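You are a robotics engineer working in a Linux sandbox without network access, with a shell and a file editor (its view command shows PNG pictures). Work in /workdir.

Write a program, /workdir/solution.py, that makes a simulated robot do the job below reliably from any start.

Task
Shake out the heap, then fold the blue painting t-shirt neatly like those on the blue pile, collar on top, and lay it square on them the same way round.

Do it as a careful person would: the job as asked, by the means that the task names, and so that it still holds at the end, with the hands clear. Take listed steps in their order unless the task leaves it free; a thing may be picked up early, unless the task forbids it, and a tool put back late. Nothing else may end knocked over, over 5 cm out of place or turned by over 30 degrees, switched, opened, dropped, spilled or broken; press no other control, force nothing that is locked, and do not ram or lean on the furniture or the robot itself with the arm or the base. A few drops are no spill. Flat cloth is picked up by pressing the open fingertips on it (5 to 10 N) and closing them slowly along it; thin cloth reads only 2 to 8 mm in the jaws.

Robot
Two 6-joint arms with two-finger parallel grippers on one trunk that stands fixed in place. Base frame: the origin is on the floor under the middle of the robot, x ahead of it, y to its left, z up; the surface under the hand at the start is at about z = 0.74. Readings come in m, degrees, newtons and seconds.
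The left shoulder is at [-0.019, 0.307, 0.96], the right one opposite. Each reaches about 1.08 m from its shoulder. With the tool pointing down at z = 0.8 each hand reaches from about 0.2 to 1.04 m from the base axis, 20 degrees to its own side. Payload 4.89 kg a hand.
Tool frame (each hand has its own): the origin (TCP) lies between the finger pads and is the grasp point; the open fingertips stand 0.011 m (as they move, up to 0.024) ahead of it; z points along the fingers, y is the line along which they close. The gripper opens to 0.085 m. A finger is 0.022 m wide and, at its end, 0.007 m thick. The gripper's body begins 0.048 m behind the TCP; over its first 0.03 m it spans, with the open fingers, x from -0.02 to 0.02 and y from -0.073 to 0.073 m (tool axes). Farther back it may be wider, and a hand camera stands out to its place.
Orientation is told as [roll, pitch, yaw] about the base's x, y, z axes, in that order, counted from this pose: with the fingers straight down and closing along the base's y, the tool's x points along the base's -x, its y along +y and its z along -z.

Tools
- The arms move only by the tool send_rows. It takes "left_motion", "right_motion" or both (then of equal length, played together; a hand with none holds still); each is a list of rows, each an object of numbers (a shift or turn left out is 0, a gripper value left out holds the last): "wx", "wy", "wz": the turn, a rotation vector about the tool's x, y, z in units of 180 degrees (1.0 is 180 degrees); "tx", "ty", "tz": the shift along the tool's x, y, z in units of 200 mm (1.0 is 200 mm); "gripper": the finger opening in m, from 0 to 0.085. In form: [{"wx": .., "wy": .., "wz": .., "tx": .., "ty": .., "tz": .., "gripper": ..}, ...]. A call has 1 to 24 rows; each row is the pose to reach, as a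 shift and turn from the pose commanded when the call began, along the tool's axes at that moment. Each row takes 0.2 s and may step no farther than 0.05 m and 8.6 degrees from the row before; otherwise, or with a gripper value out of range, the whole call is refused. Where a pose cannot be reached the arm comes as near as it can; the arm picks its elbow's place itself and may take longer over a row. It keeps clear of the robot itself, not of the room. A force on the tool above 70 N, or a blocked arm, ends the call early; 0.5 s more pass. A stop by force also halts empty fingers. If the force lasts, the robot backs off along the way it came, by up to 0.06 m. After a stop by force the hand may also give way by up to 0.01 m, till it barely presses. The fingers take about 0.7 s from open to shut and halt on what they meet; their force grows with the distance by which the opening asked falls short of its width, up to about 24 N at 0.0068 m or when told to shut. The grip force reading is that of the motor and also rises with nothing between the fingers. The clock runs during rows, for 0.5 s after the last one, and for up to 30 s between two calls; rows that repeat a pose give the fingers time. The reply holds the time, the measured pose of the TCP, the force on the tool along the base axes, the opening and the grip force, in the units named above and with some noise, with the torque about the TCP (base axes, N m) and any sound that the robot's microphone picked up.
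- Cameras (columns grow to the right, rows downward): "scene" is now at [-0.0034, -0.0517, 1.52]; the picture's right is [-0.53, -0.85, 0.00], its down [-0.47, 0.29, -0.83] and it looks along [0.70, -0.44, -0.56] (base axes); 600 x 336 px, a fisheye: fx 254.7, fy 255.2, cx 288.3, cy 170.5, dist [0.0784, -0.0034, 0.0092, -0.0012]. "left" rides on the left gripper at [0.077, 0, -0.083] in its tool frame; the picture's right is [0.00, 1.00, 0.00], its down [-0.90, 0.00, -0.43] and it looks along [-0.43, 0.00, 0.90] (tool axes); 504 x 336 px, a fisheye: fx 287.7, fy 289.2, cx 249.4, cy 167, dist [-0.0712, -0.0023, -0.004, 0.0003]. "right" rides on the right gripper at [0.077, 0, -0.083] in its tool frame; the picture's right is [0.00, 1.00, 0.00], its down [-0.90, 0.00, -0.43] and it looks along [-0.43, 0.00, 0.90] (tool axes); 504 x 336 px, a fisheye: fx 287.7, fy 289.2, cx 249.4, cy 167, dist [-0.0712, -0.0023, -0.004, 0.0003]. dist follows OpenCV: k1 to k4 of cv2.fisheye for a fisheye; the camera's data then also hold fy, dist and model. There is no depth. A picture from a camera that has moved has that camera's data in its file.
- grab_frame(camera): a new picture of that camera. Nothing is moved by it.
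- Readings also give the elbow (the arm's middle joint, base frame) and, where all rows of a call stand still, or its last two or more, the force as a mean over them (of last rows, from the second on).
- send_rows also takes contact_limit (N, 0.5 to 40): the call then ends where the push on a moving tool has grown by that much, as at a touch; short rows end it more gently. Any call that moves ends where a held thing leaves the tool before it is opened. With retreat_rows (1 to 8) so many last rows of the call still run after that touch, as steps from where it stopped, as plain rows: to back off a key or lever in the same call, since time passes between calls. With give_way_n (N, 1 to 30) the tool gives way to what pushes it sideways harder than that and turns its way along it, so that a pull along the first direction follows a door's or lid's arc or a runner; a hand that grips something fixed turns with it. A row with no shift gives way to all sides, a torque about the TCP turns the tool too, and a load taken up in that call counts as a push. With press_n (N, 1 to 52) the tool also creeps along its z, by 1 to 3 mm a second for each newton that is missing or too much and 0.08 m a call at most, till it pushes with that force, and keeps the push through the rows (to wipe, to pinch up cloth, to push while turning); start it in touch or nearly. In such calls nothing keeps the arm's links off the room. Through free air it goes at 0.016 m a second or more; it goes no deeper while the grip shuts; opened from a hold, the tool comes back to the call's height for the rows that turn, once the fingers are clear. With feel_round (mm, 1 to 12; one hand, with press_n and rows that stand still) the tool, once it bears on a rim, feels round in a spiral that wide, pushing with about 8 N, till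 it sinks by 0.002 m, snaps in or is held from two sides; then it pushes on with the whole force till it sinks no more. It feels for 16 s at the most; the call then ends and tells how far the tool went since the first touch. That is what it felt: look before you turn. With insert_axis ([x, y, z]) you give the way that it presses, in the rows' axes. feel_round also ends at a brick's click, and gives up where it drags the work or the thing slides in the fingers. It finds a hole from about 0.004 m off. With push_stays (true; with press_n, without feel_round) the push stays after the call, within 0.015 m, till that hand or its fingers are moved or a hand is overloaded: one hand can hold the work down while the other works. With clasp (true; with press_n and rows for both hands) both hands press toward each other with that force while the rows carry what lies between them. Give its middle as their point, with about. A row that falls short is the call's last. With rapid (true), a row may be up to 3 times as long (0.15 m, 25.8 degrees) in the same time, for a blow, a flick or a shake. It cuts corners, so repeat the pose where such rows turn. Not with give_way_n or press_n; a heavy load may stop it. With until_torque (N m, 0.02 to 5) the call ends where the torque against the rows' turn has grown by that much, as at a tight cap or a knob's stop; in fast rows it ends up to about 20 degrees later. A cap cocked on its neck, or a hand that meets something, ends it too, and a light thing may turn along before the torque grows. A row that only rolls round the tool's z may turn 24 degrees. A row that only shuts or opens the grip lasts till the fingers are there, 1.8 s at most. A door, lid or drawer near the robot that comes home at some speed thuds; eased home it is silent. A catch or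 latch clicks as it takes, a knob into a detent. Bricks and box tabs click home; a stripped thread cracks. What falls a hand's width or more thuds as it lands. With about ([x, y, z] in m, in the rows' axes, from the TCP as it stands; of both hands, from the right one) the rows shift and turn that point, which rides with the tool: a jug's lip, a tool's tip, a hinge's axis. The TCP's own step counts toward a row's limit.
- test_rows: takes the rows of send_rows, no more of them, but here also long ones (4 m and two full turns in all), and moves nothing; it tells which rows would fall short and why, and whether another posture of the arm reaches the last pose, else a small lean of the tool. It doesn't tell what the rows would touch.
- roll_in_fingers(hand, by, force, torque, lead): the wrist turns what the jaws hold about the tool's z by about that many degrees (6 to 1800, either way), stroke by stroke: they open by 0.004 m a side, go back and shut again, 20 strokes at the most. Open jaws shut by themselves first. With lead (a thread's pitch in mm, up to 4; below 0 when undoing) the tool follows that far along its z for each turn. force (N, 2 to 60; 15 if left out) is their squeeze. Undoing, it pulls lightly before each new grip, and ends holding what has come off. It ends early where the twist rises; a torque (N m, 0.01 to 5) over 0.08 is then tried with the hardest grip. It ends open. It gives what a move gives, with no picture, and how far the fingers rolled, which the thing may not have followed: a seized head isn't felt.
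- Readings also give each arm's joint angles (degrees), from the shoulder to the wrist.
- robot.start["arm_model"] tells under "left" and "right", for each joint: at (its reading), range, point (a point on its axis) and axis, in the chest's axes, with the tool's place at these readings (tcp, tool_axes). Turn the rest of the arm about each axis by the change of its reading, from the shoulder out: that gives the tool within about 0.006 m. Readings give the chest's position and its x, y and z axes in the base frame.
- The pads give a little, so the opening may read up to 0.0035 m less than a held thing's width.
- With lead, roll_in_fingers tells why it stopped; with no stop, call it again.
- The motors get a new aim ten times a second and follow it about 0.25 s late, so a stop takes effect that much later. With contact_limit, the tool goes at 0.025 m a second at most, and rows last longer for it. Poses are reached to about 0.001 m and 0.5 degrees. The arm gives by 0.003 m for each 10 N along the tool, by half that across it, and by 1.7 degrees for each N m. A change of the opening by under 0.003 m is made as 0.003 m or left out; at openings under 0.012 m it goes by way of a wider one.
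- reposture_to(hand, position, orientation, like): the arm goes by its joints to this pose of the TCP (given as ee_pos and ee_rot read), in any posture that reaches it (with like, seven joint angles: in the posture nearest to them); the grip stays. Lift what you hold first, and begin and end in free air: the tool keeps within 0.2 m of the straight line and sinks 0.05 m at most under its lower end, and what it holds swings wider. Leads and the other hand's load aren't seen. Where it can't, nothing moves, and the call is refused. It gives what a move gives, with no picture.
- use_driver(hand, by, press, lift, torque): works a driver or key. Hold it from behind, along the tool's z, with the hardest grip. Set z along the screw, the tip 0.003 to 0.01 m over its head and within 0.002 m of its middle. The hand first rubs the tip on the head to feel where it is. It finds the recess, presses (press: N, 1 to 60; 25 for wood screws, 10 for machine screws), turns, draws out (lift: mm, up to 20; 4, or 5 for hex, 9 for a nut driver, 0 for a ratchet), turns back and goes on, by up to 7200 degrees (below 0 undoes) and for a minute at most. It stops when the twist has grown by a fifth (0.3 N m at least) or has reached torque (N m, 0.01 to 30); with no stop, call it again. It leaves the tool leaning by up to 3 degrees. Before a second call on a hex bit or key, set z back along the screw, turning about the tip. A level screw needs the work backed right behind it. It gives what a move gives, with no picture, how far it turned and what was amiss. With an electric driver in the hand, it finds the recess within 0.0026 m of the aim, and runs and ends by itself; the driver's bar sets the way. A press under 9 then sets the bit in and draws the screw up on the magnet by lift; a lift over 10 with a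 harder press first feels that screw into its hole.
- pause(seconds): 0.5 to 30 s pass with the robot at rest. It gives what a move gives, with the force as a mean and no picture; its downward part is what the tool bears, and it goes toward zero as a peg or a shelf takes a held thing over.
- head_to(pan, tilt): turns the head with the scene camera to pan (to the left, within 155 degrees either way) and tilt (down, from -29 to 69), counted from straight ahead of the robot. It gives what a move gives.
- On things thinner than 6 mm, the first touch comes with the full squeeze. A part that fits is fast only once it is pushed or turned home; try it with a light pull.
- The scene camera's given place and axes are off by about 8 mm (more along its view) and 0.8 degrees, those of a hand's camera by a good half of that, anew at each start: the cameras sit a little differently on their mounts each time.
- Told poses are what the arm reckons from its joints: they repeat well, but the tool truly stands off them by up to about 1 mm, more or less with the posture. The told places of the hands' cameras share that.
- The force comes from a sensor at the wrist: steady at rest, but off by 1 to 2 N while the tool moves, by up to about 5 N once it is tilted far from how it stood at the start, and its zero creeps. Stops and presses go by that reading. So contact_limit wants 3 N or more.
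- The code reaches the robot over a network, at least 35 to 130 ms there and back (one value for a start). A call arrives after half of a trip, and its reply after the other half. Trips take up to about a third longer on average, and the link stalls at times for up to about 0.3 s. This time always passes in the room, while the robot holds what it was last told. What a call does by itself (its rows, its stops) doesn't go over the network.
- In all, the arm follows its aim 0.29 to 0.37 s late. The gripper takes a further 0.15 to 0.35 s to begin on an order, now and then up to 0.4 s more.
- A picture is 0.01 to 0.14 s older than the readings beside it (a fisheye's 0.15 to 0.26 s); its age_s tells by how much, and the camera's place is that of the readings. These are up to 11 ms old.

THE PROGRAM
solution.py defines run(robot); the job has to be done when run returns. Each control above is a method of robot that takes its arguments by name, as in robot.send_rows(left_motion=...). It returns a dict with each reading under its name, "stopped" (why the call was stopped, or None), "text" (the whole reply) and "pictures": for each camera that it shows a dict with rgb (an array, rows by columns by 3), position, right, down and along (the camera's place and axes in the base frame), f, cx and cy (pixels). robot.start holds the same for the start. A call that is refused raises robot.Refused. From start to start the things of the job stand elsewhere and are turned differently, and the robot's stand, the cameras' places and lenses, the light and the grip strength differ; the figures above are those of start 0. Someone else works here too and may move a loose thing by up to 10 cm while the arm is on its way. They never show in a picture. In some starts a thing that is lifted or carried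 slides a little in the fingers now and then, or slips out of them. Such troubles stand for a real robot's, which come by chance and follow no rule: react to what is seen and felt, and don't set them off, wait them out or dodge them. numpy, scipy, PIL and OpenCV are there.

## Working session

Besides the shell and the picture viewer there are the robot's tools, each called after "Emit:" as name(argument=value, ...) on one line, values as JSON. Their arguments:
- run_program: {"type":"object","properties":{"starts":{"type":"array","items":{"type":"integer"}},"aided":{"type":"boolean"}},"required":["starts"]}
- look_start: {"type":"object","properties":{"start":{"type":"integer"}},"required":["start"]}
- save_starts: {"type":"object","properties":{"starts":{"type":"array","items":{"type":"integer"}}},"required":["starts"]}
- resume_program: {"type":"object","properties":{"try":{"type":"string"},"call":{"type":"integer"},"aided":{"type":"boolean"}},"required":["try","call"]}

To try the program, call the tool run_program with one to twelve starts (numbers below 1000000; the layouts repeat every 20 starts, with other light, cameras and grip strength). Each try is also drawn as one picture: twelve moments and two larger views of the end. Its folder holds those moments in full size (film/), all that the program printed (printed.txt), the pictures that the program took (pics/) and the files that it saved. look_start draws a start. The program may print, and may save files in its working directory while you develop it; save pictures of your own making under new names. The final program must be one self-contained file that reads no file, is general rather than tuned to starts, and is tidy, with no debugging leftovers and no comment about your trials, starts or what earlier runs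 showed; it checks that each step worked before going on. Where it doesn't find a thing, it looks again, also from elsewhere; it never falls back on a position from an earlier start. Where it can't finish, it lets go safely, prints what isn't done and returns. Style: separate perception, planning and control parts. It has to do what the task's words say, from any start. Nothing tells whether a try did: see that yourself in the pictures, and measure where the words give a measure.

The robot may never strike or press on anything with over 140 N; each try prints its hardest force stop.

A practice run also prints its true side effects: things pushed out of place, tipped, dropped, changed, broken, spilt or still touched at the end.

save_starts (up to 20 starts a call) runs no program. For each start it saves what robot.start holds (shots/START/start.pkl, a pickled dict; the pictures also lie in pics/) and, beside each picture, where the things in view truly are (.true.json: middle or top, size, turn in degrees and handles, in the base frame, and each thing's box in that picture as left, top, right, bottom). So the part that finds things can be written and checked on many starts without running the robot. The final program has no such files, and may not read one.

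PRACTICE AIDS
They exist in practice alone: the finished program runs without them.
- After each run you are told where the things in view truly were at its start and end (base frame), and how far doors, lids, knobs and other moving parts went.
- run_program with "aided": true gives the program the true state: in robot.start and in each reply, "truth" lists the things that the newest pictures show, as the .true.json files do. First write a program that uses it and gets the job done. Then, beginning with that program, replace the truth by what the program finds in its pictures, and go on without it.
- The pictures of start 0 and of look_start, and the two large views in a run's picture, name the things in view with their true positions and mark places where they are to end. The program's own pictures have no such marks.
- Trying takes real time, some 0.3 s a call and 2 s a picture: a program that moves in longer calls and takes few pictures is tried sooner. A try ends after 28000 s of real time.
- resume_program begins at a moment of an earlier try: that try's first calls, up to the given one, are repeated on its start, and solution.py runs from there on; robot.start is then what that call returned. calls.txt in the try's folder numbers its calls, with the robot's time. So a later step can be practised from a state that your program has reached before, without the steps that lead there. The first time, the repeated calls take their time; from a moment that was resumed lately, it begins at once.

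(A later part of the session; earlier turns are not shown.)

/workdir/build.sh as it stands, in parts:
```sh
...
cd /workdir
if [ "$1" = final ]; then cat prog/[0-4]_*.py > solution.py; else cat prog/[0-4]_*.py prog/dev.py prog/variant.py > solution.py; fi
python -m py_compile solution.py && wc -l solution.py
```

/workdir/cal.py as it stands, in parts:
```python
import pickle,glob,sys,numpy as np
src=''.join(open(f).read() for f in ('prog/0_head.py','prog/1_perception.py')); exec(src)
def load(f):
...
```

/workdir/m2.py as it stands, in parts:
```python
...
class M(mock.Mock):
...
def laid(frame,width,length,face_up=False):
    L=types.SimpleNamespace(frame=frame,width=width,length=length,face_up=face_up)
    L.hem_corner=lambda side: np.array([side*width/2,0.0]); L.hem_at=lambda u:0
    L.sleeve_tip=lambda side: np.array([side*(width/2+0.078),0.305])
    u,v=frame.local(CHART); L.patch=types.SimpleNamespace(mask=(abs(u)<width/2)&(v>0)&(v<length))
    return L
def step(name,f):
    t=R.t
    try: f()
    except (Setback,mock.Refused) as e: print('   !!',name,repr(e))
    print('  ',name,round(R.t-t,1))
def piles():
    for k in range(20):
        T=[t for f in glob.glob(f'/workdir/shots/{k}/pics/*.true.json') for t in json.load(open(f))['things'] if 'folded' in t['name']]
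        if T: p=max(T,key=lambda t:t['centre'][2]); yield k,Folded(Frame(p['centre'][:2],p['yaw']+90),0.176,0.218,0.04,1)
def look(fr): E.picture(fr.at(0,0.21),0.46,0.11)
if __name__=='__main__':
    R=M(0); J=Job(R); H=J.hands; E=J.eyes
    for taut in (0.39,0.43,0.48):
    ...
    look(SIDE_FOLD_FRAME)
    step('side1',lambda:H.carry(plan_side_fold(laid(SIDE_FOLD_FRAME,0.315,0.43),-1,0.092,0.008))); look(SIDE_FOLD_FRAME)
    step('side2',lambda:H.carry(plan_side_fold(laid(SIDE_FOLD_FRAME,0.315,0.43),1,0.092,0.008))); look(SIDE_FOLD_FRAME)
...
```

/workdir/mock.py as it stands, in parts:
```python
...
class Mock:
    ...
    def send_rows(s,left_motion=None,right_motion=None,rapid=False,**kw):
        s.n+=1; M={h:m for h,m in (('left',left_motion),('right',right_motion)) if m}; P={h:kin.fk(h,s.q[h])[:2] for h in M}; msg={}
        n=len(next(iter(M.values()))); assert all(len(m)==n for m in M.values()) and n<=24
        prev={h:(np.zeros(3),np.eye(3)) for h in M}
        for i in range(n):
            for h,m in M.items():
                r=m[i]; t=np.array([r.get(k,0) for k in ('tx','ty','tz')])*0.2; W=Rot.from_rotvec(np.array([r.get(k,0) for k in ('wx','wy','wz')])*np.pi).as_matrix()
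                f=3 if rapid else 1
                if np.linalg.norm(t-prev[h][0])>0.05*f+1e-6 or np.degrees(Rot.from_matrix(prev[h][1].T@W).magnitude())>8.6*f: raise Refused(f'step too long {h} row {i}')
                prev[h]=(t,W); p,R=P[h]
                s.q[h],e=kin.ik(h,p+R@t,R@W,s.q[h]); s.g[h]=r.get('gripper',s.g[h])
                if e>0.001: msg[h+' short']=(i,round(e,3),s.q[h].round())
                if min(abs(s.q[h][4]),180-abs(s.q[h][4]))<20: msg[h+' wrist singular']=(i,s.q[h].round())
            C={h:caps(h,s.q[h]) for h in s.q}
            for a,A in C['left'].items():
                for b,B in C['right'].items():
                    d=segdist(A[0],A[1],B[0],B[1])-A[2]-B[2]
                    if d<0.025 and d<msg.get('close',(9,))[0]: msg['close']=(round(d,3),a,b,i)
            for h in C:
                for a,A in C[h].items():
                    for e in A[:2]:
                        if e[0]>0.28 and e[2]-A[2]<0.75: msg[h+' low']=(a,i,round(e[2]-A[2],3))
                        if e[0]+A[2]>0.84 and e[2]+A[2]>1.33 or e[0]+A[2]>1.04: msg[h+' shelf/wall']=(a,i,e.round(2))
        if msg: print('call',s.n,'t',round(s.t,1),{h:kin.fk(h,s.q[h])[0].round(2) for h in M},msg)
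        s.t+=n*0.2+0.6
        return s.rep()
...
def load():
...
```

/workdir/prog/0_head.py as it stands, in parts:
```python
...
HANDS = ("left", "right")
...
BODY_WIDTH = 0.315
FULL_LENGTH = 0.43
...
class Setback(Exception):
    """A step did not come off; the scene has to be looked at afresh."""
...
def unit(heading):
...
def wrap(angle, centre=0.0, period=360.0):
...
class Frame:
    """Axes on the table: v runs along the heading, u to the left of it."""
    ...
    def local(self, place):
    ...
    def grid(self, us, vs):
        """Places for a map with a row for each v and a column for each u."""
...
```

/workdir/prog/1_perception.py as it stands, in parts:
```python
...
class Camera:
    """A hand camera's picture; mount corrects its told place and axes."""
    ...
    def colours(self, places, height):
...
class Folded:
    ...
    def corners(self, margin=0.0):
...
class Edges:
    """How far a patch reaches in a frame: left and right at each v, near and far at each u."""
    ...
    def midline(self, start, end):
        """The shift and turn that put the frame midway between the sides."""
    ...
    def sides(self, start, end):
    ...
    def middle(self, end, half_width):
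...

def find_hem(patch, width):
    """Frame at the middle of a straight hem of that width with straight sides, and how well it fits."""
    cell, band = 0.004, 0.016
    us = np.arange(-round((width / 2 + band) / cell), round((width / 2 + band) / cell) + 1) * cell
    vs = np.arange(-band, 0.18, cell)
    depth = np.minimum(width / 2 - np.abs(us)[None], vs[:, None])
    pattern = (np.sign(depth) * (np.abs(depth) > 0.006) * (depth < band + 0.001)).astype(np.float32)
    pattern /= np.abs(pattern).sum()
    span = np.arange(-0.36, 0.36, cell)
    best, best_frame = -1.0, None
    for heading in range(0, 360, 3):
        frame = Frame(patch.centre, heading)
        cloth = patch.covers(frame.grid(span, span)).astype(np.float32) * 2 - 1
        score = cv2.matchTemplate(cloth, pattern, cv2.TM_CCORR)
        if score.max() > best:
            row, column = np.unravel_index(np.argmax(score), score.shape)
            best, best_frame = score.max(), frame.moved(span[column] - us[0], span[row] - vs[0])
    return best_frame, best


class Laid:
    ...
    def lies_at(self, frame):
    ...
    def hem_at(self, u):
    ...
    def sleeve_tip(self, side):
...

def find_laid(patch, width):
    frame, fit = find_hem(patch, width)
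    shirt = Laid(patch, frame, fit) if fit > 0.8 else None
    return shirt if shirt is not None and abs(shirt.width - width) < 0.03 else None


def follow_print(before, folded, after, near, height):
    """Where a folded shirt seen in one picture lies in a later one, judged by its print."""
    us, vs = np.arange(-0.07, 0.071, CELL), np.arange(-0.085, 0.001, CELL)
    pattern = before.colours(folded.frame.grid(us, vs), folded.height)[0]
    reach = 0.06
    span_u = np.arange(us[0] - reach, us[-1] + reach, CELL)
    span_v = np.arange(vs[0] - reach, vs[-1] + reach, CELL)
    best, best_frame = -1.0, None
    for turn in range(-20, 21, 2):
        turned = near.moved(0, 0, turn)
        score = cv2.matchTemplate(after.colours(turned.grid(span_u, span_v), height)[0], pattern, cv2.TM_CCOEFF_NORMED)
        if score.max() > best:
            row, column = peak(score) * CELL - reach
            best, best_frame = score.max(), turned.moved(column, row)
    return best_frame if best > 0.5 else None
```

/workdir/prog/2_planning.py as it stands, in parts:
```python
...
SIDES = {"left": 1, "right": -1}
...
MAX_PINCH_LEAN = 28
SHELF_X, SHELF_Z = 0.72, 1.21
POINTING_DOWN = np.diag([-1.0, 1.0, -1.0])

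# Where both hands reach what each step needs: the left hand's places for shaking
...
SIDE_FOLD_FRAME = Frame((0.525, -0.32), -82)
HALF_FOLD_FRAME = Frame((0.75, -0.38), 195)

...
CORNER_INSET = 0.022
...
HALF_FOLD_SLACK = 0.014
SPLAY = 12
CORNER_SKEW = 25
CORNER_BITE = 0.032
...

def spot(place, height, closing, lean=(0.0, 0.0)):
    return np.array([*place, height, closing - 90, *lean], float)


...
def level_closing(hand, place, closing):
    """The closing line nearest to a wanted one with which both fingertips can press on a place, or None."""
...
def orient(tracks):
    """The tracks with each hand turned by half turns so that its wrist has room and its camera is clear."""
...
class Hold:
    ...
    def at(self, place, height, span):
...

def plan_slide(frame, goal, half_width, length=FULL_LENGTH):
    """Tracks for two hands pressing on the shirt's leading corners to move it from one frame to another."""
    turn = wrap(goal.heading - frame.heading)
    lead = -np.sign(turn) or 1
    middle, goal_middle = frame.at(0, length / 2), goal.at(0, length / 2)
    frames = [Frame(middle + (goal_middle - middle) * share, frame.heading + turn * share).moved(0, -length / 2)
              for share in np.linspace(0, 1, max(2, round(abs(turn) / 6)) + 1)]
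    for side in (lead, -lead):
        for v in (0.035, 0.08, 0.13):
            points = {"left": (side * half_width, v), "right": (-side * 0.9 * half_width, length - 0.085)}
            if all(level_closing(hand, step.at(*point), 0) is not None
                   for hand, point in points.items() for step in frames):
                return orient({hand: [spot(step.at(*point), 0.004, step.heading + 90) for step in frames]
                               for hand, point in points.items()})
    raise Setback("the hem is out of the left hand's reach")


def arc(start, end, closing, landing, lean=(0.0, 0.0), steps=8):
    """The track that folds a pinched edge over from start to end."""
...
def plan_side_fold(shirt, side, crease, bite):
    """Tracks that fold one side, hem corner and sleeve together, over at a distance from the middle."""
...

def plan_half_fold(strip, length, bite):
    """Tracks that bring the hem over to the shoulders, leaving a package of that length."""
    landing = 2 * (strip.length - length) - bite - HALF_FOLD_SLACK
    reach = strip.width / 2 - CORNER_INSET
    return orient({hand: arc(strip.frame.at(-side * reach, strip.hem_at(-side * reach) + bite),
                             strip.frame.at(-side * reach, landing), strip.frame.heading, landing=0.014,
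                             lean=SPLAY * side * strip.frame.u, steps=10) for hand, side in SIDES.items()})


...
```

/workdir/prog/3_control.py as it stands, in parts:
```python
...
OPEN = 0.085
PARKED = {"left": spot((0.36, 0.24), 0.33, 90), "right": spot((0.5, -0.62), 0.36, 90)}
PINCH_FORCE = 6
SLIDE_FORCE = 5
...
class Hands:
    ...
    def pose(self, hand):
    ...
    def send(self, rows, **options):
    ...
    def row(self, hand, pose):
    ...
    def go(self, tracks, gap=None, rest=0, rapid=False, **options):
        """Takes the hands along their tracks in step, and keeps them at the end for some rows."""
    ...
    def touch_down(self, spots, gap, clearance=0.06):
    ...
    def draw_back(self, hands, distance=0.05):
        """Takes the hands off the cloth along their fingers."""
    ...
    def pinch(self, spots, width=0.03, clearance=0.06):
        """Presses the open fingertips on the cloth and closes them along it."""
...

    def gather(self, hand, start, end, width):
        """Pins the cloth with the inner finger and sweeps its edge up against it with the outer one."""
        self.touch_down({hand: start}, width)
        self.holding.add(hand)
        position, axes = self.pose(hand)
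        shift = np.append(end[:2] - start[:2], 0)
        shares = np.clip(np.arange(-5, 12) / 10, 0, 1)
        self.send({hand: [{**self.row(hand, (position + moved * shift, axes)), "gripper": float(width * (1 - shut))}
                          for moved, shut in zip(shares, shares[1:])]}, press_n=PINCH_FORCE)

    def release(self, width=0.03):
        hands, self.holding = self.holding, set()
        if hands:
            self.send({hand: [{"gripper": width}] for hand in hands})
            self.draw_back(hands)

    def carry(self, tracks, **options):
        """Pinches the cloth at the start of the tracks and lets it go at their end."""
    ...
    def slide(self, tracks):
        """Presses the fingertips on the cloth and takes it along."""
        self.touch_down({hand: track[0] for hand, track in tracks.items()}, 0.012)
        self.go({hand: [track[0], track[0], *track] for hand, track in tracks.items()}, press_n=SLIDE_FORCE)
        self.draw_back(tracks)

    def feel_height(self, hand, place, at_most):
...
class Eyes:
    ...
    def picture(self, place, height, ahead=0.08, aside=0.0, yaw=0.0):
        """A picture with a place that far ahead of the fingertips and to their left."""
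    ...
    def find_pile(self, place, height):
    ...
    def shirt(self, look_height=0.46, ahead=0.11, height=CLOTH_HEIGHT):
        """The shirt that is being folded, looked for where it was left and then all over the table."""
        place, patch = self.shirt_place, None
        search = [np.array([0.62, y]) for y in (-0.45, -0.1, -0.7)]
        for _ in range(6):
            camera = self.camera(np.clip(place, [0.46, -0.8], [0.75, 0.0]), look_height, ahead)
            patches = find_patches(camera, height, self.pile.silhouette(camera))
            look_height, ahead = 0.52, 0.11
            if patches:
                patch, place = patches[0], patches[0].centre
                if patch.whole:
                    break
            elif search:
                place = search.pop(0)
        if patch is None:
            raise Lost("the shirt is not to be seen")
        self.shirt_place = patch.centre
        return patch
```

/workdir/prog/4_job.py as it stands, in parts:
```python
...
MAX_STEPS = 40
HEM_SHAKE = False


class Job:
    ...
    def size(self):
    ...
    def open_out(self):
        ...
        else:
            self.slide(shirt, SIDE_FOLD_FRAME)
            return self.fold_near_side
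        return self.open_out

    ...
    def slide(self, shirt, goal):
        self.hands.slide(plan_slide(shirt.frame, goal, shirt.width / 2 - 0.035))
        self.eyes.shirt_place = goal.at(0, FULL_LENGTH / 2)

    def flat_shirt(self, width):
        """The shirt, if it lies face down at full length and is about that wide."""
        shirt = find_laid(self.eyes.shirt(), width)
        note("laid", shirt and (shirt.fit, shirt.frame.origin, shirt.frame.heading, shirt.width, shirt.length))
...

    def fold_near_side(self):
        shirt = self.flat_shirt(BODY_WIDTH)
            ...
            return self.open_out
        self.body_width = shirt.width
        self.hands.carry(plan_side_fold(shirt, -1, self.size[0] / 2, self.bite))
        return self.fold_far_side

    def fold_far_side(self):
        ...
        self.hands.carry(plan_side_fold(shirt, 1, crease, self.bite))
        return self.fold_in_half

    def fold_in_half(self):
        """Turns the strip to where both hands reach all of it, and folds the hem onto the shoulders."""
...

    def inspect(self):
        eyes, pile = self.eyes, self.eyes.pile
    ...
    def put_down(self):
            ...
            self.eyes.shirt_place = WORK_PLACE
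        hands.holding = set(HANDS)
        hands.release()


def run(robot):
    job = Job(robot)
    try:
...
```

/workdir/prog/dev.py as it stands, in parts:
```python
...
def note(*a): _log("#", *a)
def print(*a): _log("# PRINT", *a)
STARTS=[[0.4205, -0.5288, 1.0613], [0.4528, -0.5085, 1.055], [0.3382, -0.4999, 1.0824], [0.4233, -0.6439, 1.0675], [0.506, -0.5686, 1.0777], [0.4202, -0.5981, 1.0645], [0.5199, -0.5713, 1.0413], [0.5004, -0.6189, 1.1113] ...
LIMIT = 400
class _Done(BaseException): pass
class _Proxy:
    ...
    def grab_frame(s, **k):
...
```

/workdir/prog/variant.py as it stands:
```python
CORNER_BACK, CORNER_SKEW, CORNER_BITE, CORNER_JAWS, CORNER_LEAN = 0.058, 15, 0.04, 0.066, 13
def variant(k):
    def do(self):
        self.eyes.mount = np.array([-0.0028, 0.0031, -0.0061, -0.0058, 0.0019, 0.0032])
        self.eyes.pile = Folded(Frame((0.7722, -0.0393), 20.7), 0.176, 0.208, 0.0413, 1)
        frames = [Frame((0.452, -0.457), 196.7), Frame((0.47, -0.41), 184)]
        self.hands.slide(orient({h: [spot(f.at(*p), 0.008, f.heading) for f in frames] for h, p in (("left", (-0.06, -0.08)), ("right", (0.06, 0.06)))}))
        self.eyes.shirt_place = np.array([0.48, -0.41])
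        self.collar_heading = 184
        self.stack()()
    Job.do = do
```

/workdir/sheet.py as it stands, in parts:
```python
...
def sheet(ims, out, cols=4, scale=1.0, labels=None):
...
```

View /workdir/view/s.png

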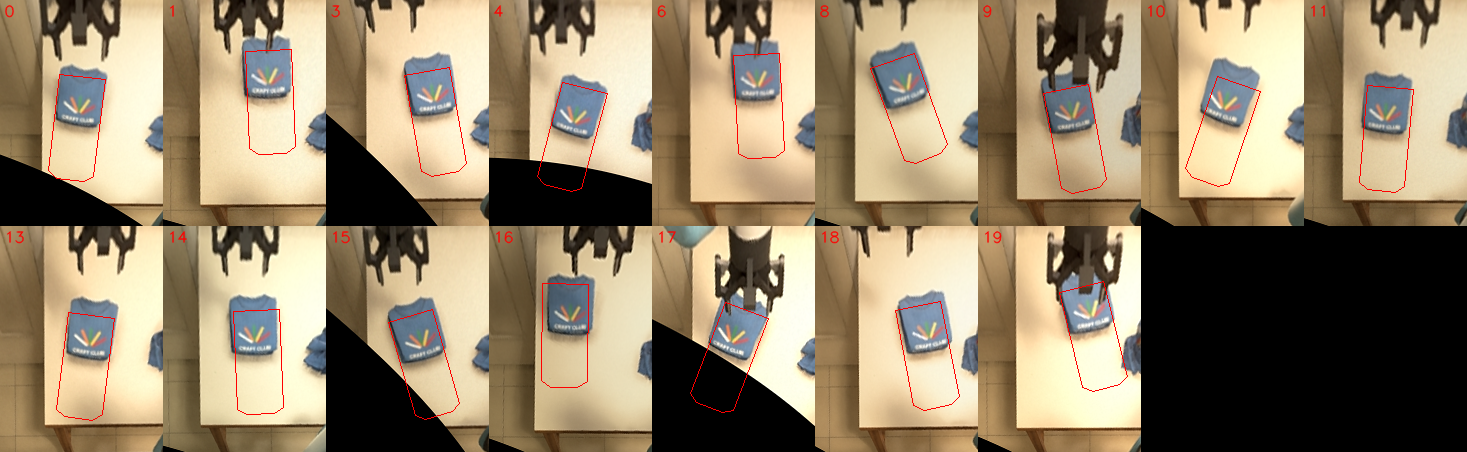

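```bash
cd /workdir && python - <<'E'
import pickle,glob,re,numpy as np,cv2,mock,os
from sheet import sheet
G=mock.load(); os.chdir('/workdir'); globals().update({k:v for k,v in G.items() if not k.startswith('_') and k!='print'})
ims=[];L=[]
for k in (0,1,2,3,5,6,7,8,4,9,11,13):
    log=open(f'runs/014_start{k}/log.txt').read()
    n=int(re.findall(r'snap (\d+)',log[:log.index('# laid')])[-1])
    m=re.search(r'# laid \[\S+ \[(\S+) (\S+)\] (\S+)',log); fr=Frame((float(m[1]),float(m[2])),float(m[3]))
    cam=Camera(pickle.load(open(f'runs/014_start{k}/snap_{n:02d}.pkl','rb'))['pictures']['right'])
    rgb,_=cam.colours(fr.grid(np.arange(0.26,-0.26,-0.001),np.arange(0.46,0.2,-0.001)),0.008)
    ims.append(np.clip(rgb*1.4,0,255).astype('u1')); L.append(str(k))
sheet(ims,'view/s.png',3,1,L)
E
```

```text
(no output)
```

View /workdir/view/s.png

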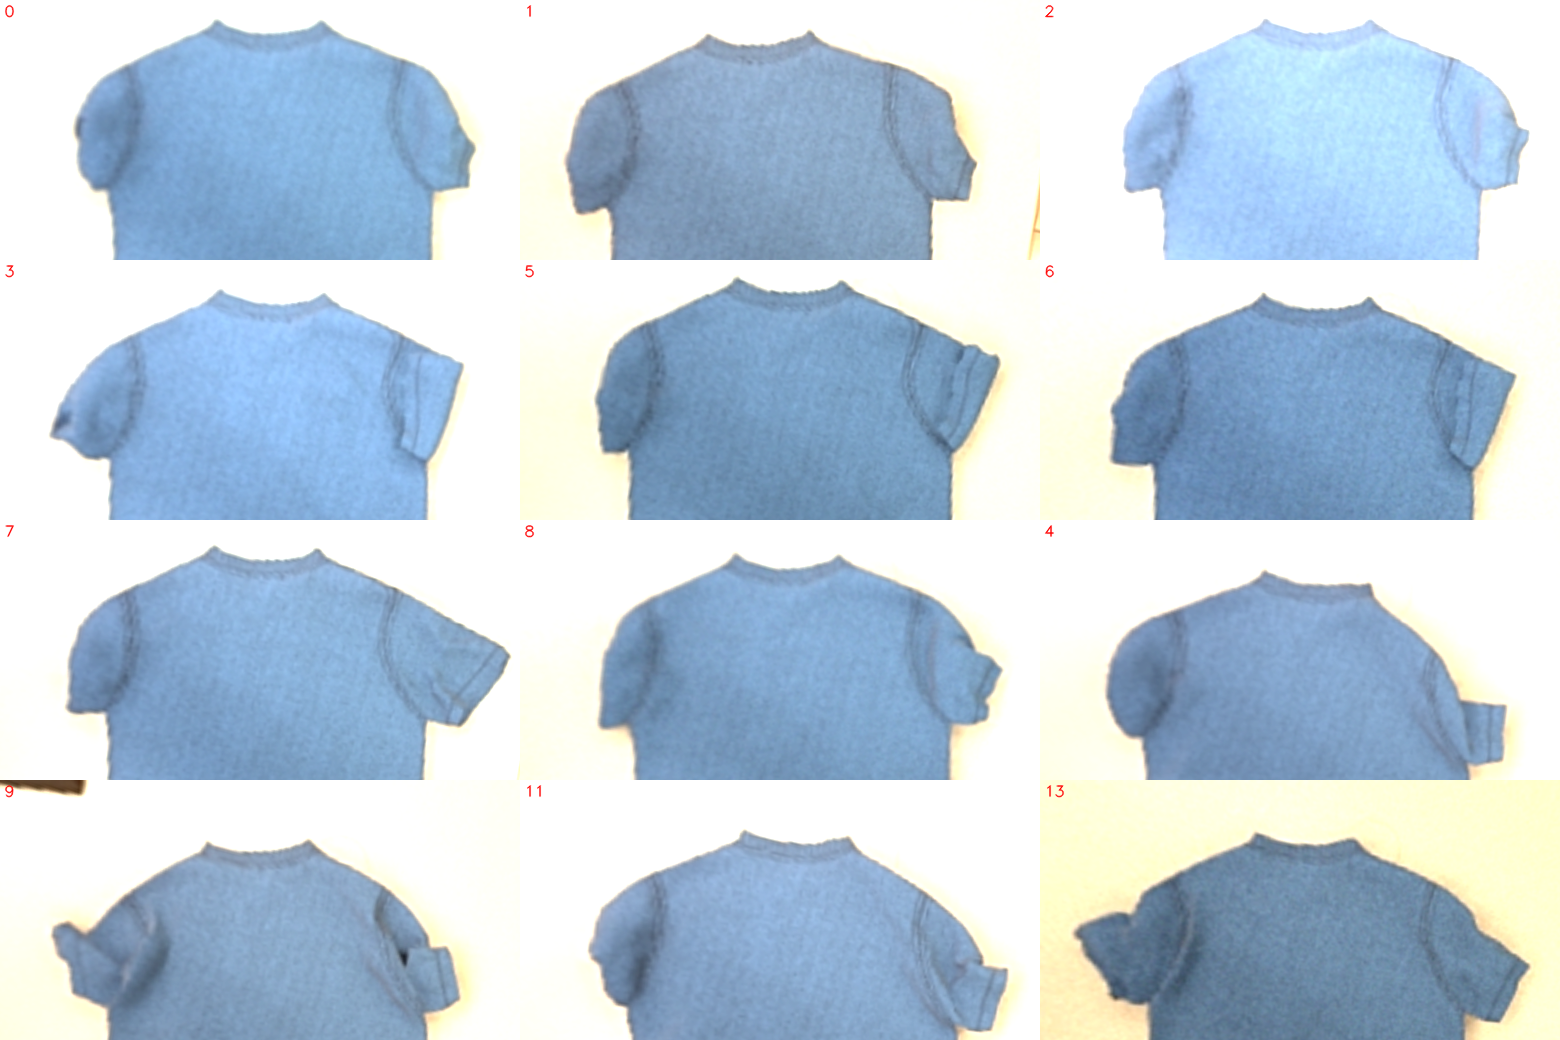

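```bash
cd /workdir && python ov.py 4 0.0015 0.56 0.745 014 0:10,11 7:10,11 4:10,11 13:10,11 && for k in 0 7 4 13; do grep -A1 "snap 1[01] " runs/014_start$k/log.txt | grep truth | cut -c1-150; done
```

```text
   truth [[0.4800 -0.6850 0.7480] [0.4610 -0.3690 0.7420] [0.7000 -0.2910 0.7430] [0.7380 -0.7270 0.7450]] neck [0.6440 -0.5070 0.7460] open 0.6700 to
   truth [[0.3830 -0.6760 0.7420] [0.3290 -0.3660 0.7420] [0.6320 -0.3250 0.7410] [0.6700 -0.6400 0.7410]] neck [0.7660 -0.4410 0.7430] open 0.9000 to
   truth [[0.3660 -0.6580 0.7440] [0.3340 -0.3480 0.7420] [0.6240 -0.3110 0.7480] [0.7000 -0.6970 0.7490]] neck [0.7650 -0.4510 0.7430] open 0.9400 to
   truth [[0.3680 -0.3330 0.7450] [0.6790 -0.2910 0.7420] [0.7280 -0.5750 0.7470] [0.3360 -0.6710 0.7490]] neck [0.5870 -0.7240 0.7420] open 0.9400 to
   truth [[0.4610 -0.4070 0.7420] [0.4470 -0.7240 0.7470] [0.7080 -0.7930 0.7450] [0.7350 -0.3450 0.7500]] neck [0.6680 -0.5730 0.7420] open 0.6900 to
   truth [[0.8020 -0.2990 0.7550] [0.8050 -0.6130 0.7540] [0.5520 -0.6290 0.7410] [0.5520 -0.2800 0.7410]] neck [0.4200 -0.4660 0.7430] open 0.8600 to
   truth [[0.4480 -0.3560 0.7420] [0.4800 -0.6610 0.7520] [0.7370 -0.7040 0.7420] [0.7150 -0.2900 0.7520]] neck [0.6590 -0.4990 0.7420] open 0.6600 to
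   truth [[0.7860 -0.2790 0.7530] [0.7930 -0.5870 0.7640] [0.5230 -0.6780 0.7410] [0.5150 -0.2730 0.7440]] neck [0.4160 -0.4680 0.7430] open 0.8600 to
```

View /workdir/view/s.png

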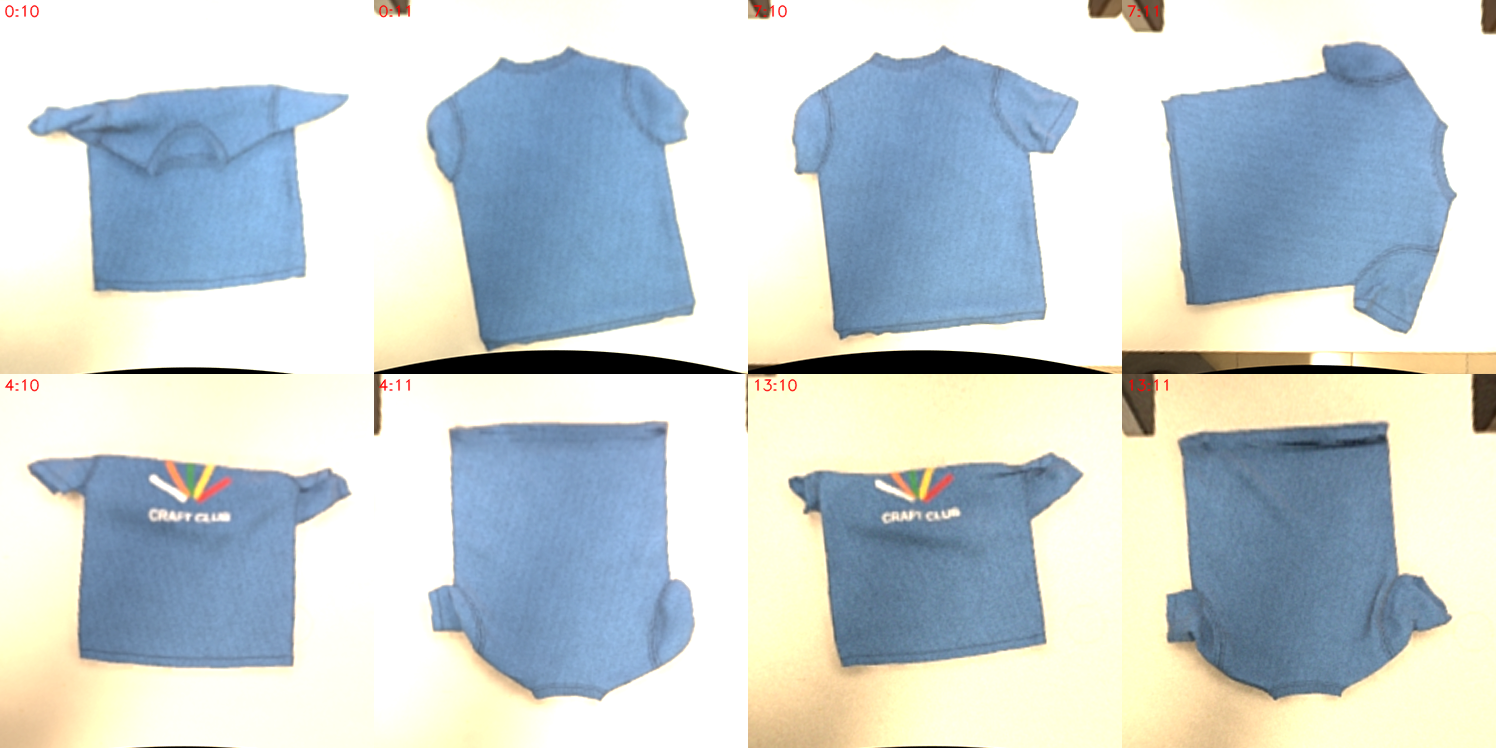

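```bash
cd /workdir && python - <<'E'
p=open('prog/2_planning.py').read()
i=p.index('def plan_slide'); k=p.index('def arc')
p=p[:i]+'''def frames_between(start, end, count):
    turn = wrap(end.heading - start.heading)
    return [Frame(start.origin + share * (end.origin - start.origin), start.heading + share * turn)
            for share in np.linspace(0, 1, count)]


def clear_of(pile, frame, half_width):
    """A shirt's frame, shifted to the right as far as its hem needs to pass the pile."""
    near, right = pile.corners(0.015).min(0)
    hem = frame.at(np.linspace(-half_width, half_width, 9), 0.0)
    excess = np.minimum(hem[:, 1] - right, hem[:, 0] - near + 0.02).max()
    return Frame(frame.origin - [0, max(excess, 0)], frame.heading)


def plan_slide(shirt, goal, pile):
    """Tracks for two hands pressing on the shirt's leading corners to move it to another frame."""
    turn = wrap(goal.heading - shirt.frame.heading)
    lead, reach = -np.sign(turn) or 1, shirt.width / 2 - 0.035
    middles = frames_between(*(frame.moved(0, FULL_LENGTH / 2) for frame in (shirt.frame, goal)), 3 + round(abs(turn) / 6))
    frames = [shirt.frame] + [clear_of(pile, middle.moved(0, -FULL_LENGTH / 2), shirt.width / 2) for middle in middles[1:]]
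    for side in (lead, -lead):
        for v in (0.035, 0.08, 0.13):
            points = {"left": (side * reach, v), "right": (-side * 0.9 * reach, 0.345)}
            if all(level_closing(hand, step.at(*point), 0) is not None
                   for hand, point in points.items() for step in frames):
                return orient({hand: [spot(step.at(*point), 0.004, step.heading + 90) for step in frames]
                               for hand, point in points.items()})
    raise Setback("the hem is out of the left hand's reach")


def plan_sleeve_lift(shirt, side, bite):
    """The track that lifts a sleeve by its shoulder, so that a cuff rolled under it falls out."""
    u, out = side * SLEEVE_GRIP, side * shirt.frame.u
    v = np.interp(u, shirt.edges.us, shirt.edges.far) - bite
    closing = shirt.frame.heading + side * 25
    return orient({"right": [spot(shirt.frame.at(u - side * inward, v - back), height, closing, lean * out)
                             for inward, back, height, lean in SLEEVE_PATH]})


'''+p[k:]
i=p.index('def plan_half_fold')
p=p[:i]+'''def plan_drape(strip, pile, length, bite):
    """Tracks that take the strip by its hem and lay its lower half on the pile, in line with it.

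    The hem is first doubled back, so that the strip is short enough to be slid in front of the pile.
    """
    reach = strip.width / 2 - CORNER_INSET
    fold = strip.frame.moved(0, (DOUBLED_AT + bite + HALF_FOLD_SLACK) / 2)
    held = DOUBLED_AT - strip.frame.local(fold.origin)[1]
    front = pile.frame.moved(0, -pile.length / 2 - 0.03, 180)
    front = front.moved(max(front.at(-strip.width / 2, 0.21)[1] - TABLE_LEFT, 0), 0)
    gate = Frame((min(fold.origin[0], pile.corners()[:, 0].min() - 0.025), fold.origin[1] + 0.04), 180)
    way = [gate, *frames_between(gate, front, 4)[1:]]
    hem = strip.length - HALF_FOLD_SLACK - 1.5 * length
    tracks = {}
    for hand, side in SIDES.items():
        u, lean = -side * reach, SPLAY * side * strip.frame.u
        back = arc(strip.frame.at(u, strip.hem_at(u) + bite), fold.at(u, held), fold.heading, 0.012, lean)
        across = [spot(frame.at(u, held), 0.012, wrap(frame.heading, fold.heading), lean) for frame in way]
        forth = arc(front.at(u, held), pile.frame.at(-u, hem - bite), wrap(front.heading, fold.heading), pile.height + 0.008, lean)
        tracks[hand] = back + across + forth[1:]
    tracks = orient(tracks)
    parts = slice(len(back)), slice(len(back) - 1, len(back) + len(way)), slice(len(back) + len(way), None)
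    return [{hand: track[part] for hand, track in tracks.items()} for part in parts]


def plan_last_fold(top, pile, length, bite):
    """Tracks that fold the shoulders over onto the pile; the hands lean apart and roll, so that the collar turns too.

    Each begins with the place of the open jaws and the place where they have shut.
    """
    skew = np.radians(CORNER_SKEW)
    beyond = CORNER_BACK + bite * np.sin(skew)
    left, right = top.sides
    reach = (left - right) / 2 - bite * np.cos(skew)
    source = top.frame.moved((left + right) / 2, -beyond, 180)
    target = pile.frame.moved(0, length / 2 - beyond)
    radius = np.linalg.norm(target.origin - source.origin) / 2
    tracks = {}
    for hand, side in SIDES.items():
        closing = source.heading + side * (90 + CORNER_SKEW)
        grip, lean = source.at(side * reach, 0), -CORNER_LEAN * unit(closing)
        track = [spot(grip + CORNER_JAWS / 2 * unit(closing), 0.0, closing, lean), spot(grip, 0.0, closing, lean)]
        for angle in np.linspace(0, 180, 9)[1:]:
            share, roll = (1 - np.cos(np.radians(angle))) / 2, angle * FINAL_ROLL / 180
            frame = Frame(source.origin + share * (target.origin - source.origin),
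                          source.heading + share * wrap(target.heading - source.heading))
            height = 0.92 * radius * np.sin(np.radians(angle)) + (pile.height + 0.02) * np.sqrt(share)
            outward_line = frame.heading + side * (90 + CORNER_SKEW * (1 - roll / 90))
            splay = np.interp(angle, [0, 45, 90, 180], [CORNER_LEAN, 50, 62, FINAL_SPLAY])
            track.append(spot(frame.at(side * (reach + CORNER_SPREAD * share), 0), height,
                              outward_line + side * roll, -splay * unit(outward_line)))
        tracks[hand] = track
    return orient(tracks)


'''
i=p.index('CORNER_SKEW = 25'); k=p.index('def spot(')
p=p[:i]+'''DOUBLED_AT = 0.37
CORNER_SKEW = 20
CORNER_BACK = 0.042
CORNER_JAWS = 0.036
CORNER_LEAN = 4
CORNER_SPREAD = 0.003
FINAL_ROLL = 175
FINAL_SPLAY = 45
SLEEVE_GRIP = 0.155
SLEEVE_PATH = ((0, 0, 0.002, 0), (0.005, 0.012, 0.085, 45), (0.015, 0.003, 0.04, 45), (0.005, 0, 0.008, 25))


'''+p[k:]
p=p.replace('Frame((0.75, -0.38), 195)','Frame((0.755, -0.38), 182)').replace('HALF_FOLD_FRAME','DRAPE_FRAME')
p=p.replace('SHELF_X, SHELF_Z = 0.72, 1.21\n','SHELF_X, SHELF_Z = 0.72, 1.21\nTABLE_LEFT = 0.115\n')
open('prog/2_planning.py','w').write(p)

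q=open('prog/1_perception.py').read()
q=q.replace('''def follow_print(''','''class Draped:
    """The upper half of a strip that hangs off the pile; its frame lies between the collar's points."""

    def __init__(self, patch, pile):
        frame = pile.frame.moved(0, -pile.length / 2, 180)
        for _ in range(2):
            end = np.nanmax(Edges(patch, frame).far)
            frame = frame.moved(0, end)
            frame = frame.moved(*Edges(patch, frame).midline(-0.15, -0.05))
        self.frame = frame
        self.sides = Edges(patch, frame).sides(-0.06, -0.04)
        self.offset = pile.frame.local(frame.origin)


def follow_print(''')
q=q.replace('''def find_laid(patch, width):
    frame, fit = find_hem(patch, width)''','''def find_laid(patch, width, headings=range(0, 360, 3)):
    frame, fit = find_hem(patch, width, headings)''').replace('def find_hem(patch, width):','def find_hem(patch, width, headings):').replace('''    for heading in range(0, 360, 3):
''','''    for heading in headings:
''')
open('prog/1_perception.py','w').write(q)

c=open('prog/3_control.py').read()
i=c.index('    def gather('); k=c.index('    def release(')
c=c[:i]+'''    def gather(self, tracks, width):
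        """Pins the cloth with the inner fingers and sweeps its edges up against them with the outer ones."""
        self.touch_down({hand: track[0] for hand, track in tracks.items()}, width)
        self.holding |= set(tracks)
        shares = np.r_[np.zeros(4), np.linspace(0, 1, 6), np.ones(3)]
        rows = {}
        for hand, track in tracks.items():
            position, axes = self.pose(hand)
            shift = np.append(track[1][:2] - track[0][:2], 0)
            rows[hand] = [{**self.row(hand, (position + moved * shift, axes)), "gripper": float(width * (1 - shut))}
                          for moved, shut in zip(shares, shares[1:])]
        self.send(rows, press_n=PINCH_FORCE)

'''+c[k:]
c=c.replace('''        self.go({hand: [track[0], track[0], *track] for hand, track in tracks.items()}, press_n=SLIDE_FORCE)
        self.draw_back(tracks)
''','''        self.press_along(tracks)
        self.draw_back(tracks)

    def press_along(self, tracks):
        self.go({hand: [track[0], track[0], *track] for hand, track in tracks.items()}, press_n=SLIDE_FORCE)
''')
c=c.replace('spot((0.36, 0.24), 0.33, 90)','spot((0.42, 0.34), 0.33, 90)')
c=c.replace("np.clip(place, [0.46, -0.8], [0.75, 0.0])","np.clip(place, [0.33 + ahead, -0.8], [0.75, 0.05])")
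open('prog/3_control.py','w').write(c)

j=open('prog/4_job.py').read()
j=j.replace("self.hands.slide(plan_slide(shirt.frame, goal, shirt.width / 2 - 0.035))","self.hands.slide(plan_slide(shirt, goal, self.eyes.pile))")
j=j.replace('''        self.eyes.shirt_place = goal.at(0, FULL_LENGTH / 2)
''','''        self.eyes.shirt_place = goal.at(0, FULL_LENGTH / 2)
        self.collar_heading = goal.heading
''')
j=j.replace("find_laid(self.eyes.shirt(), width)","find_laid(self.eyes.shirt(), width, self.collar_heading + np.arange(-81, 82, 3))")
j=j.replace('''            self.slide(shirt, SIDE_FOLD_FRAME)
            return self.fold_near_side''','''            self.slide(shirt, SIDE_FOLD_FRAME)
            return self.spread_sleeves''')
j=j.replace('''    def fold_near_side(self):''','''    def spread_sleeves(self):
        shirt = self.flat_shirt(BODY_WIDTH)
        if shirt is None or not shirt.lies_at(SIDE_FOLD_FRAME):
            return self.open_out
        for side in (-1, 1):
            note("sleeve", side, shirt.sleeve_tip(side))
            if side * shirt.sleeve_tip(side)[0] < SLEEVE_OUT:
                self.hands.carry(plan_sleeve_lift(shirt, side, self.bite), clearance=0.08)
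        return self.fold_near_side

    def fold_near_side(self):''')
j=j.replace('''        self.body_width = shirt.width
''','''        self.body_width = shirt.width
        note("sleeves", shirt.sleeve_tip(-1), shirt.sleeve_tip(1))
''')
i=j.index('    def fold_in_half'); k=j.index('    def inspect')
j=j[:i]+'''    def drape(self):
        """Turns the strip to where both hands reach all of it, and lays its lower half on the pile."""
        hands, eyes = self.hands, self.eyes
        strip = self.flat_shirt(self.size[0])
        if strip is None:
            return self.open_out
        if not strip.lies_at(DRAPE_FRAME):
            self.slide(strip, DRAPE_FRAME)
            eyes.find_pile(eyes.pile.frame.origin, eyes.pile.height)
            note("pile", eyes.pile.frame.origin, eyes.pile.frame.heading, eyes.pile.width, eyes.pile.length, eyes.pile.height)
            return self.drape
        back, across, forth = plan_drape(strip, eyes.pile, self.size[1], self.bite + 0.003)
        hands.pinch({hand: track[0] for hand, track in back.items()})
        hands.go({hand: track[1:] for hand, track in back.items()})
        hands.press_along(across)
        hands.robot.grab_frame(camera="scene")
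        hands.go(forth)
        hands.release()
        eyes.shirt_place = eyes.pile.frame.at(0, -0.2)
        return self.fold_onto_pile

    def fold_onto_pile(self):
        hands, eyes = self.hands, self.eyes
        top = Draped(eyes.shirt(0.34, 0.03, 0.008), eyes.pile)
        note("draped", top.offset, wrap(top.frame.heading - eyes.pile.frame.heading - 180), top.sides)
        tracks = plan_last_fold(top, eyes.pile, self.size[1], self.bite + CORNER_BITE)
        hands.gather(tracks, CORNER_JAWS)
        hands.go({hand: track[2:] for hand, track in tracks.items()})
        hands.robot.grab_frame(camera="scene")
        hands.release()
        return self.inspect

'''+j[k:]
j=j.replace("return self.fold_in_half","return self.drape").replace("HEM_SHAKE = False\n","SLEEVE_OUT = 0.225\nCORNER_BITE = 0.012\n").replace("HEM_SHAKE","False")
j=j.replace('''        hands.holding = set(HANDS)
        hands.release()
''','''        hands.holding = set(HANDS)
        try:
            hands.release()
        except Setback:
            pass
''')
open('prog/4_job.py','w').write(j)
open('prog/variant.py','w').write('''def variant(k):
    global SLEEVE_PATH, SLEEVE_GRIP, CORNER_BITE
    if k in (1, 3, 9, 16):
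        SLEEVE_PATH = ((0, 0, 0.002, 0), (-0.015, 0.012, 0.1, 35), (-0.015, 0.012, 0.075, 35), (0.025, 0.003, 0.02, 35), (0.005, 0, 0.008, 25))
    if k in (6, 8, 13, 17):
        SLEEVE_GRIP = 0.17
        SLEEVE_PATH = ((0, 0, 0.002, 0), (0.005, 0.012, 0.09, 58), (0.015, 0.003, 0.03, 58), (0.005, 0, 0.012, 40))
    if k in (3, 4, 6, 15): CORNER_BITE = 0.018
''')
d=open('prog/dev.py').read().replace("LIMIT = 400","LIMIT = 280")
open('prog/dev.py','w').write(d)
m=open('m2.py').read()
i=m.index("    step('side1'")
m=m[:i]+'''    for side in (-1,1): step('sleeve',lambda:H.carry(plan_sleeve_lift(laid(SIDE_FOLD_FRAME,0.315,0.43),side,0.008),clearance=0.08))
    look(SIDE_FOLD_FRAME)
    step('side1',lambda:H.carry(plan_side_fold(laid(SIDE_FOLD_FRAME,0.315,0.43),-1,0.092,0.008))); look(SIDE_FOLD_FRAME)
    step('side2',lambda:H.carry(plan_side_fold(laid(SIDE_FOLD_FRAME,0.315,0.43),1,0.092,0.008))); look(SIDE_FOLD_FRAME)
    step('slide',lambda:J.slide(laid(SIDE_FOLD_FRAME,0.184,0.43),DRAPE_FRAME)); look(DRAPE_FRAME)
    for k,pile in piles():
        print(k,pile.frame.origin,pile.frame.heading)
        look(DRAPE_FRAME)
        def drape():
            back,across,forth=plan_drape(laid(DRAPE_FRAME,0.184,0.43),pile,0.218,0.011)
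            H.pinch({h:t[0] for h,t in back.items()}); H.go({h:t[1:] for h,t in back.items()}); H.press_along(across); H.go(forth); H.release()
        step('drape',drape); E.picture(pile.frame.at(0,-0.2),0.34,0.03)
        def last():
            top=types.SimpleNamespace(frame=pile.frame.moved(0,-0.33,180),sides=(0.09,-0.09))
            tr=plan_last_fold(top,pile,0.218,0.02); H.gather(tr,CORNER_JAWS); H.go({h:t[2:] for h,t in tr.items()}); H.release()
        step('last',last); E.picture(pile.frame.origin,0.28,0.03)
'''
m=m.replace("L.sleeve_tip=lambda side: np.array([side*(width/2+0.078),0.305])","L.sleeve_tip=lambda side: np.array([side*(width/2+0.092),0.325]); L.edges=types.SimpleNamespace(us=[-1,1],far=[0.385,0.385])")
m=m.replace("R=M(0); J=Job(R); H=J.hands; E=J.eyes","R=M(0); J=Job(R); H=J.hands; E=J.eyes; E.pile=dict(piles())[18]").replace("0.176,0.218,0.04","0.176,0.208,0.041").replace("    print('  ',name,round(R.t-t,1))","    print('  ',name,round(R.t-t,1),end='')")
open('m2.py','w').write(m)
E
sed -i "s/if msg: print('call'/if msg: print('\\\\ncall'/" mock.py; ./build.sh; python m2.py | sed 's/np.float64//g; s/array//g'
```

```text
1145 solution.py
   shake 0.39 28.6   shake 0.43 31.4   shake 0.48 34.2
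call 70 t 119.0 {'left': ([ 0.36, -0.35,  0.78]), 'right': ([ 0.4 , -0.64,  0.78])} {'right shelf/wall': ('grip', 7, ([ 0.82, -0.56,  1.31]))}
   hem False 23.0
call 74 t 128.6 {'left': ([ 0.39, -0.37,  0.83]), 'right': ([ 0.73, -0.56,  0.83])} {'close': ((0.024), 'w1', 'upper', 6)}
   slide 9.0
call 87 t 155.8 {'left': ([ 0.36, -0.36,  0.78]), 'right': ([ 0.4 , -0.64,  0.78])} {'right shelf/wall': ('grip', 7, ([ 0.82, -0.56,  1.31]))}
   hem again 23.0   hem True 22.6   slide 11.6   hem again 22.4   sleeve 8.6   sleeve 9.2   side1 10.0   side2 10.0   slide 10.40 [ 0.705 -0.018] -7.0
   drape 17.8
call 166 t 312.0 {'left': ([0.43, 0.09, 0.76]), 'right': ([ 0.42, -0.06,  0.76])} {'close': ((0.014), 'grip', 'grip', 9)}
   last 14.81 [ 0.811 -0.124] 2.0
   drape 17.2   !! last Setback('the left hand does not reach there')
   last 0.03 [ 0.727 -0.118] 10.0
   drape 16.6
call 195 t 372.2 {'left': ([ 0.44, -0.1 ,  0.76]), 'right': ([ 0.46, -0.24,  0.76])} {'close': ((0.014), 'grip', 'grip', 9)}
   last 14.84 [ 0.663 -0.058] -15.0
   drape 17.8
call 213 t 411.6 {'left': ([0.41, 0.09, 0.76]), 'right': ([ 0.37, -0.06,  0.76])} {'close': ((0.014), 'grip', 'grip', 9)}
   last 15.06 [ 0.794 -0.119] 3.0
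   drape 16.6
call 231 t 449.0 {'left': ([ 0.51, -0.06,  0.76]), 'right': ([ 0.52, -0.21,  0.76])} {'close': ((0.015), 'grip', 'grip', 11)}
   last 14.88 [ 0.773 -0.039] 20.0
   drape 17.0
call 249 t 486.8 {'left': ([ 0.48, -0.07,  0.76]), 'right': ([ 0.53, -0.2 ,  0.76])} {'close': ((0.014), 'grip', 'grip', 9)}
   last 14.69 [ 0.659 -0.066] 11.0
   drape 16.6
call 267 t 525.0 {'left': ([ 0.37, -0.05,  0.76]), 'right': ([ 0.4 , -0.19,  0.76])} {'close': ((0.015), 'grip', 'grip', 11)}
   last 15.010 [ 0.681 -0.061] -19.0
   drape 17.8
call 285 t 563.8 {'left': ([0.44, 0.1 , 0.76]), 'right': ([ 0.39, -0.04,  0.76])} {'close': ((0.014), 'grip', 'grip', 9)}
   last 15.011 [ 0.662 -0.036] -5.0
   drape 17.2
call 303 t 601.6 {'left': ([0.39, 0.06, 0.76]), 'right': ([ 0.38, -0.08,  0.76])} {'close': ((0.014), 'grip', 'grip', 9)}
   last 14.813 [ 0.655 -0.052] -7.0
   drape 17.2
call 321 t 639.4 {'left': ([0.38, 0.05, 0.76]), 'right': ([ 0.37, -0.09,  0.76])} {'close': ((0.014), 'grip', 'grip', 9)}
   last 14.814 [ 0.673 -0.077] 2.0
   drape 17.2
call 339 t 677.2 {'left': ([ 0.39, -0.01,  0.76]), 'right': ([ 0.39, -0.16,  0.76])} {'close': ((0.015), 'grip', 'grip', 11)}
   last 14.815 [ 0.656 -0.06 ] 16.0
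   drape 16.6
call 357 t 714.4 {'left': ([ 0.36, -0.07,  0.76]), 'right': ([ 0.41, -0.21,  0.76])} {'close': ((0.014), 'grip', 'grip', 9)}
   last 14.616 [ 0.781 -0.004] -1.0
   drape 17.2
call 375 t 752.6 {'left': ([0.5 , 0.07, 0.76]), 'right': ([ 0.5 , -0.07,  0.76])} {'close': ((0.014), 'grip', 'grip', 9)}
   last 14.817 [ 0.679 -0.044] -21.0
   drape 17.8
call 393 t 791.6 {'left': ([0.44, 0.12, 0.76]), 'right': ([ 0.39, -0.01,  0.76])} {'close': ((0.015), 'grip', 'grip', 11)}
   last 15.018 [ 0.695 -0.127] 11.0
   drape 16.6
call 411 t 828.8 {'left': ([ 0.4 , -0.11,  0.76]), 'right': ([ 0.43, -0.25,  0.76])} {'close': ((0.015), 'grip', 'grip', 11)}
   last 14.819 [ 0.769 -0.134] 14.0
   drape 16.6
call 429 t 866.6 {'left': ([ 0.48, -0.13,  0.76]), 'right': ([ 0.51, -0.27,  0.76])} {'close': ((0.014), 'grip', 'grip', 9)}
   last 14.6
```

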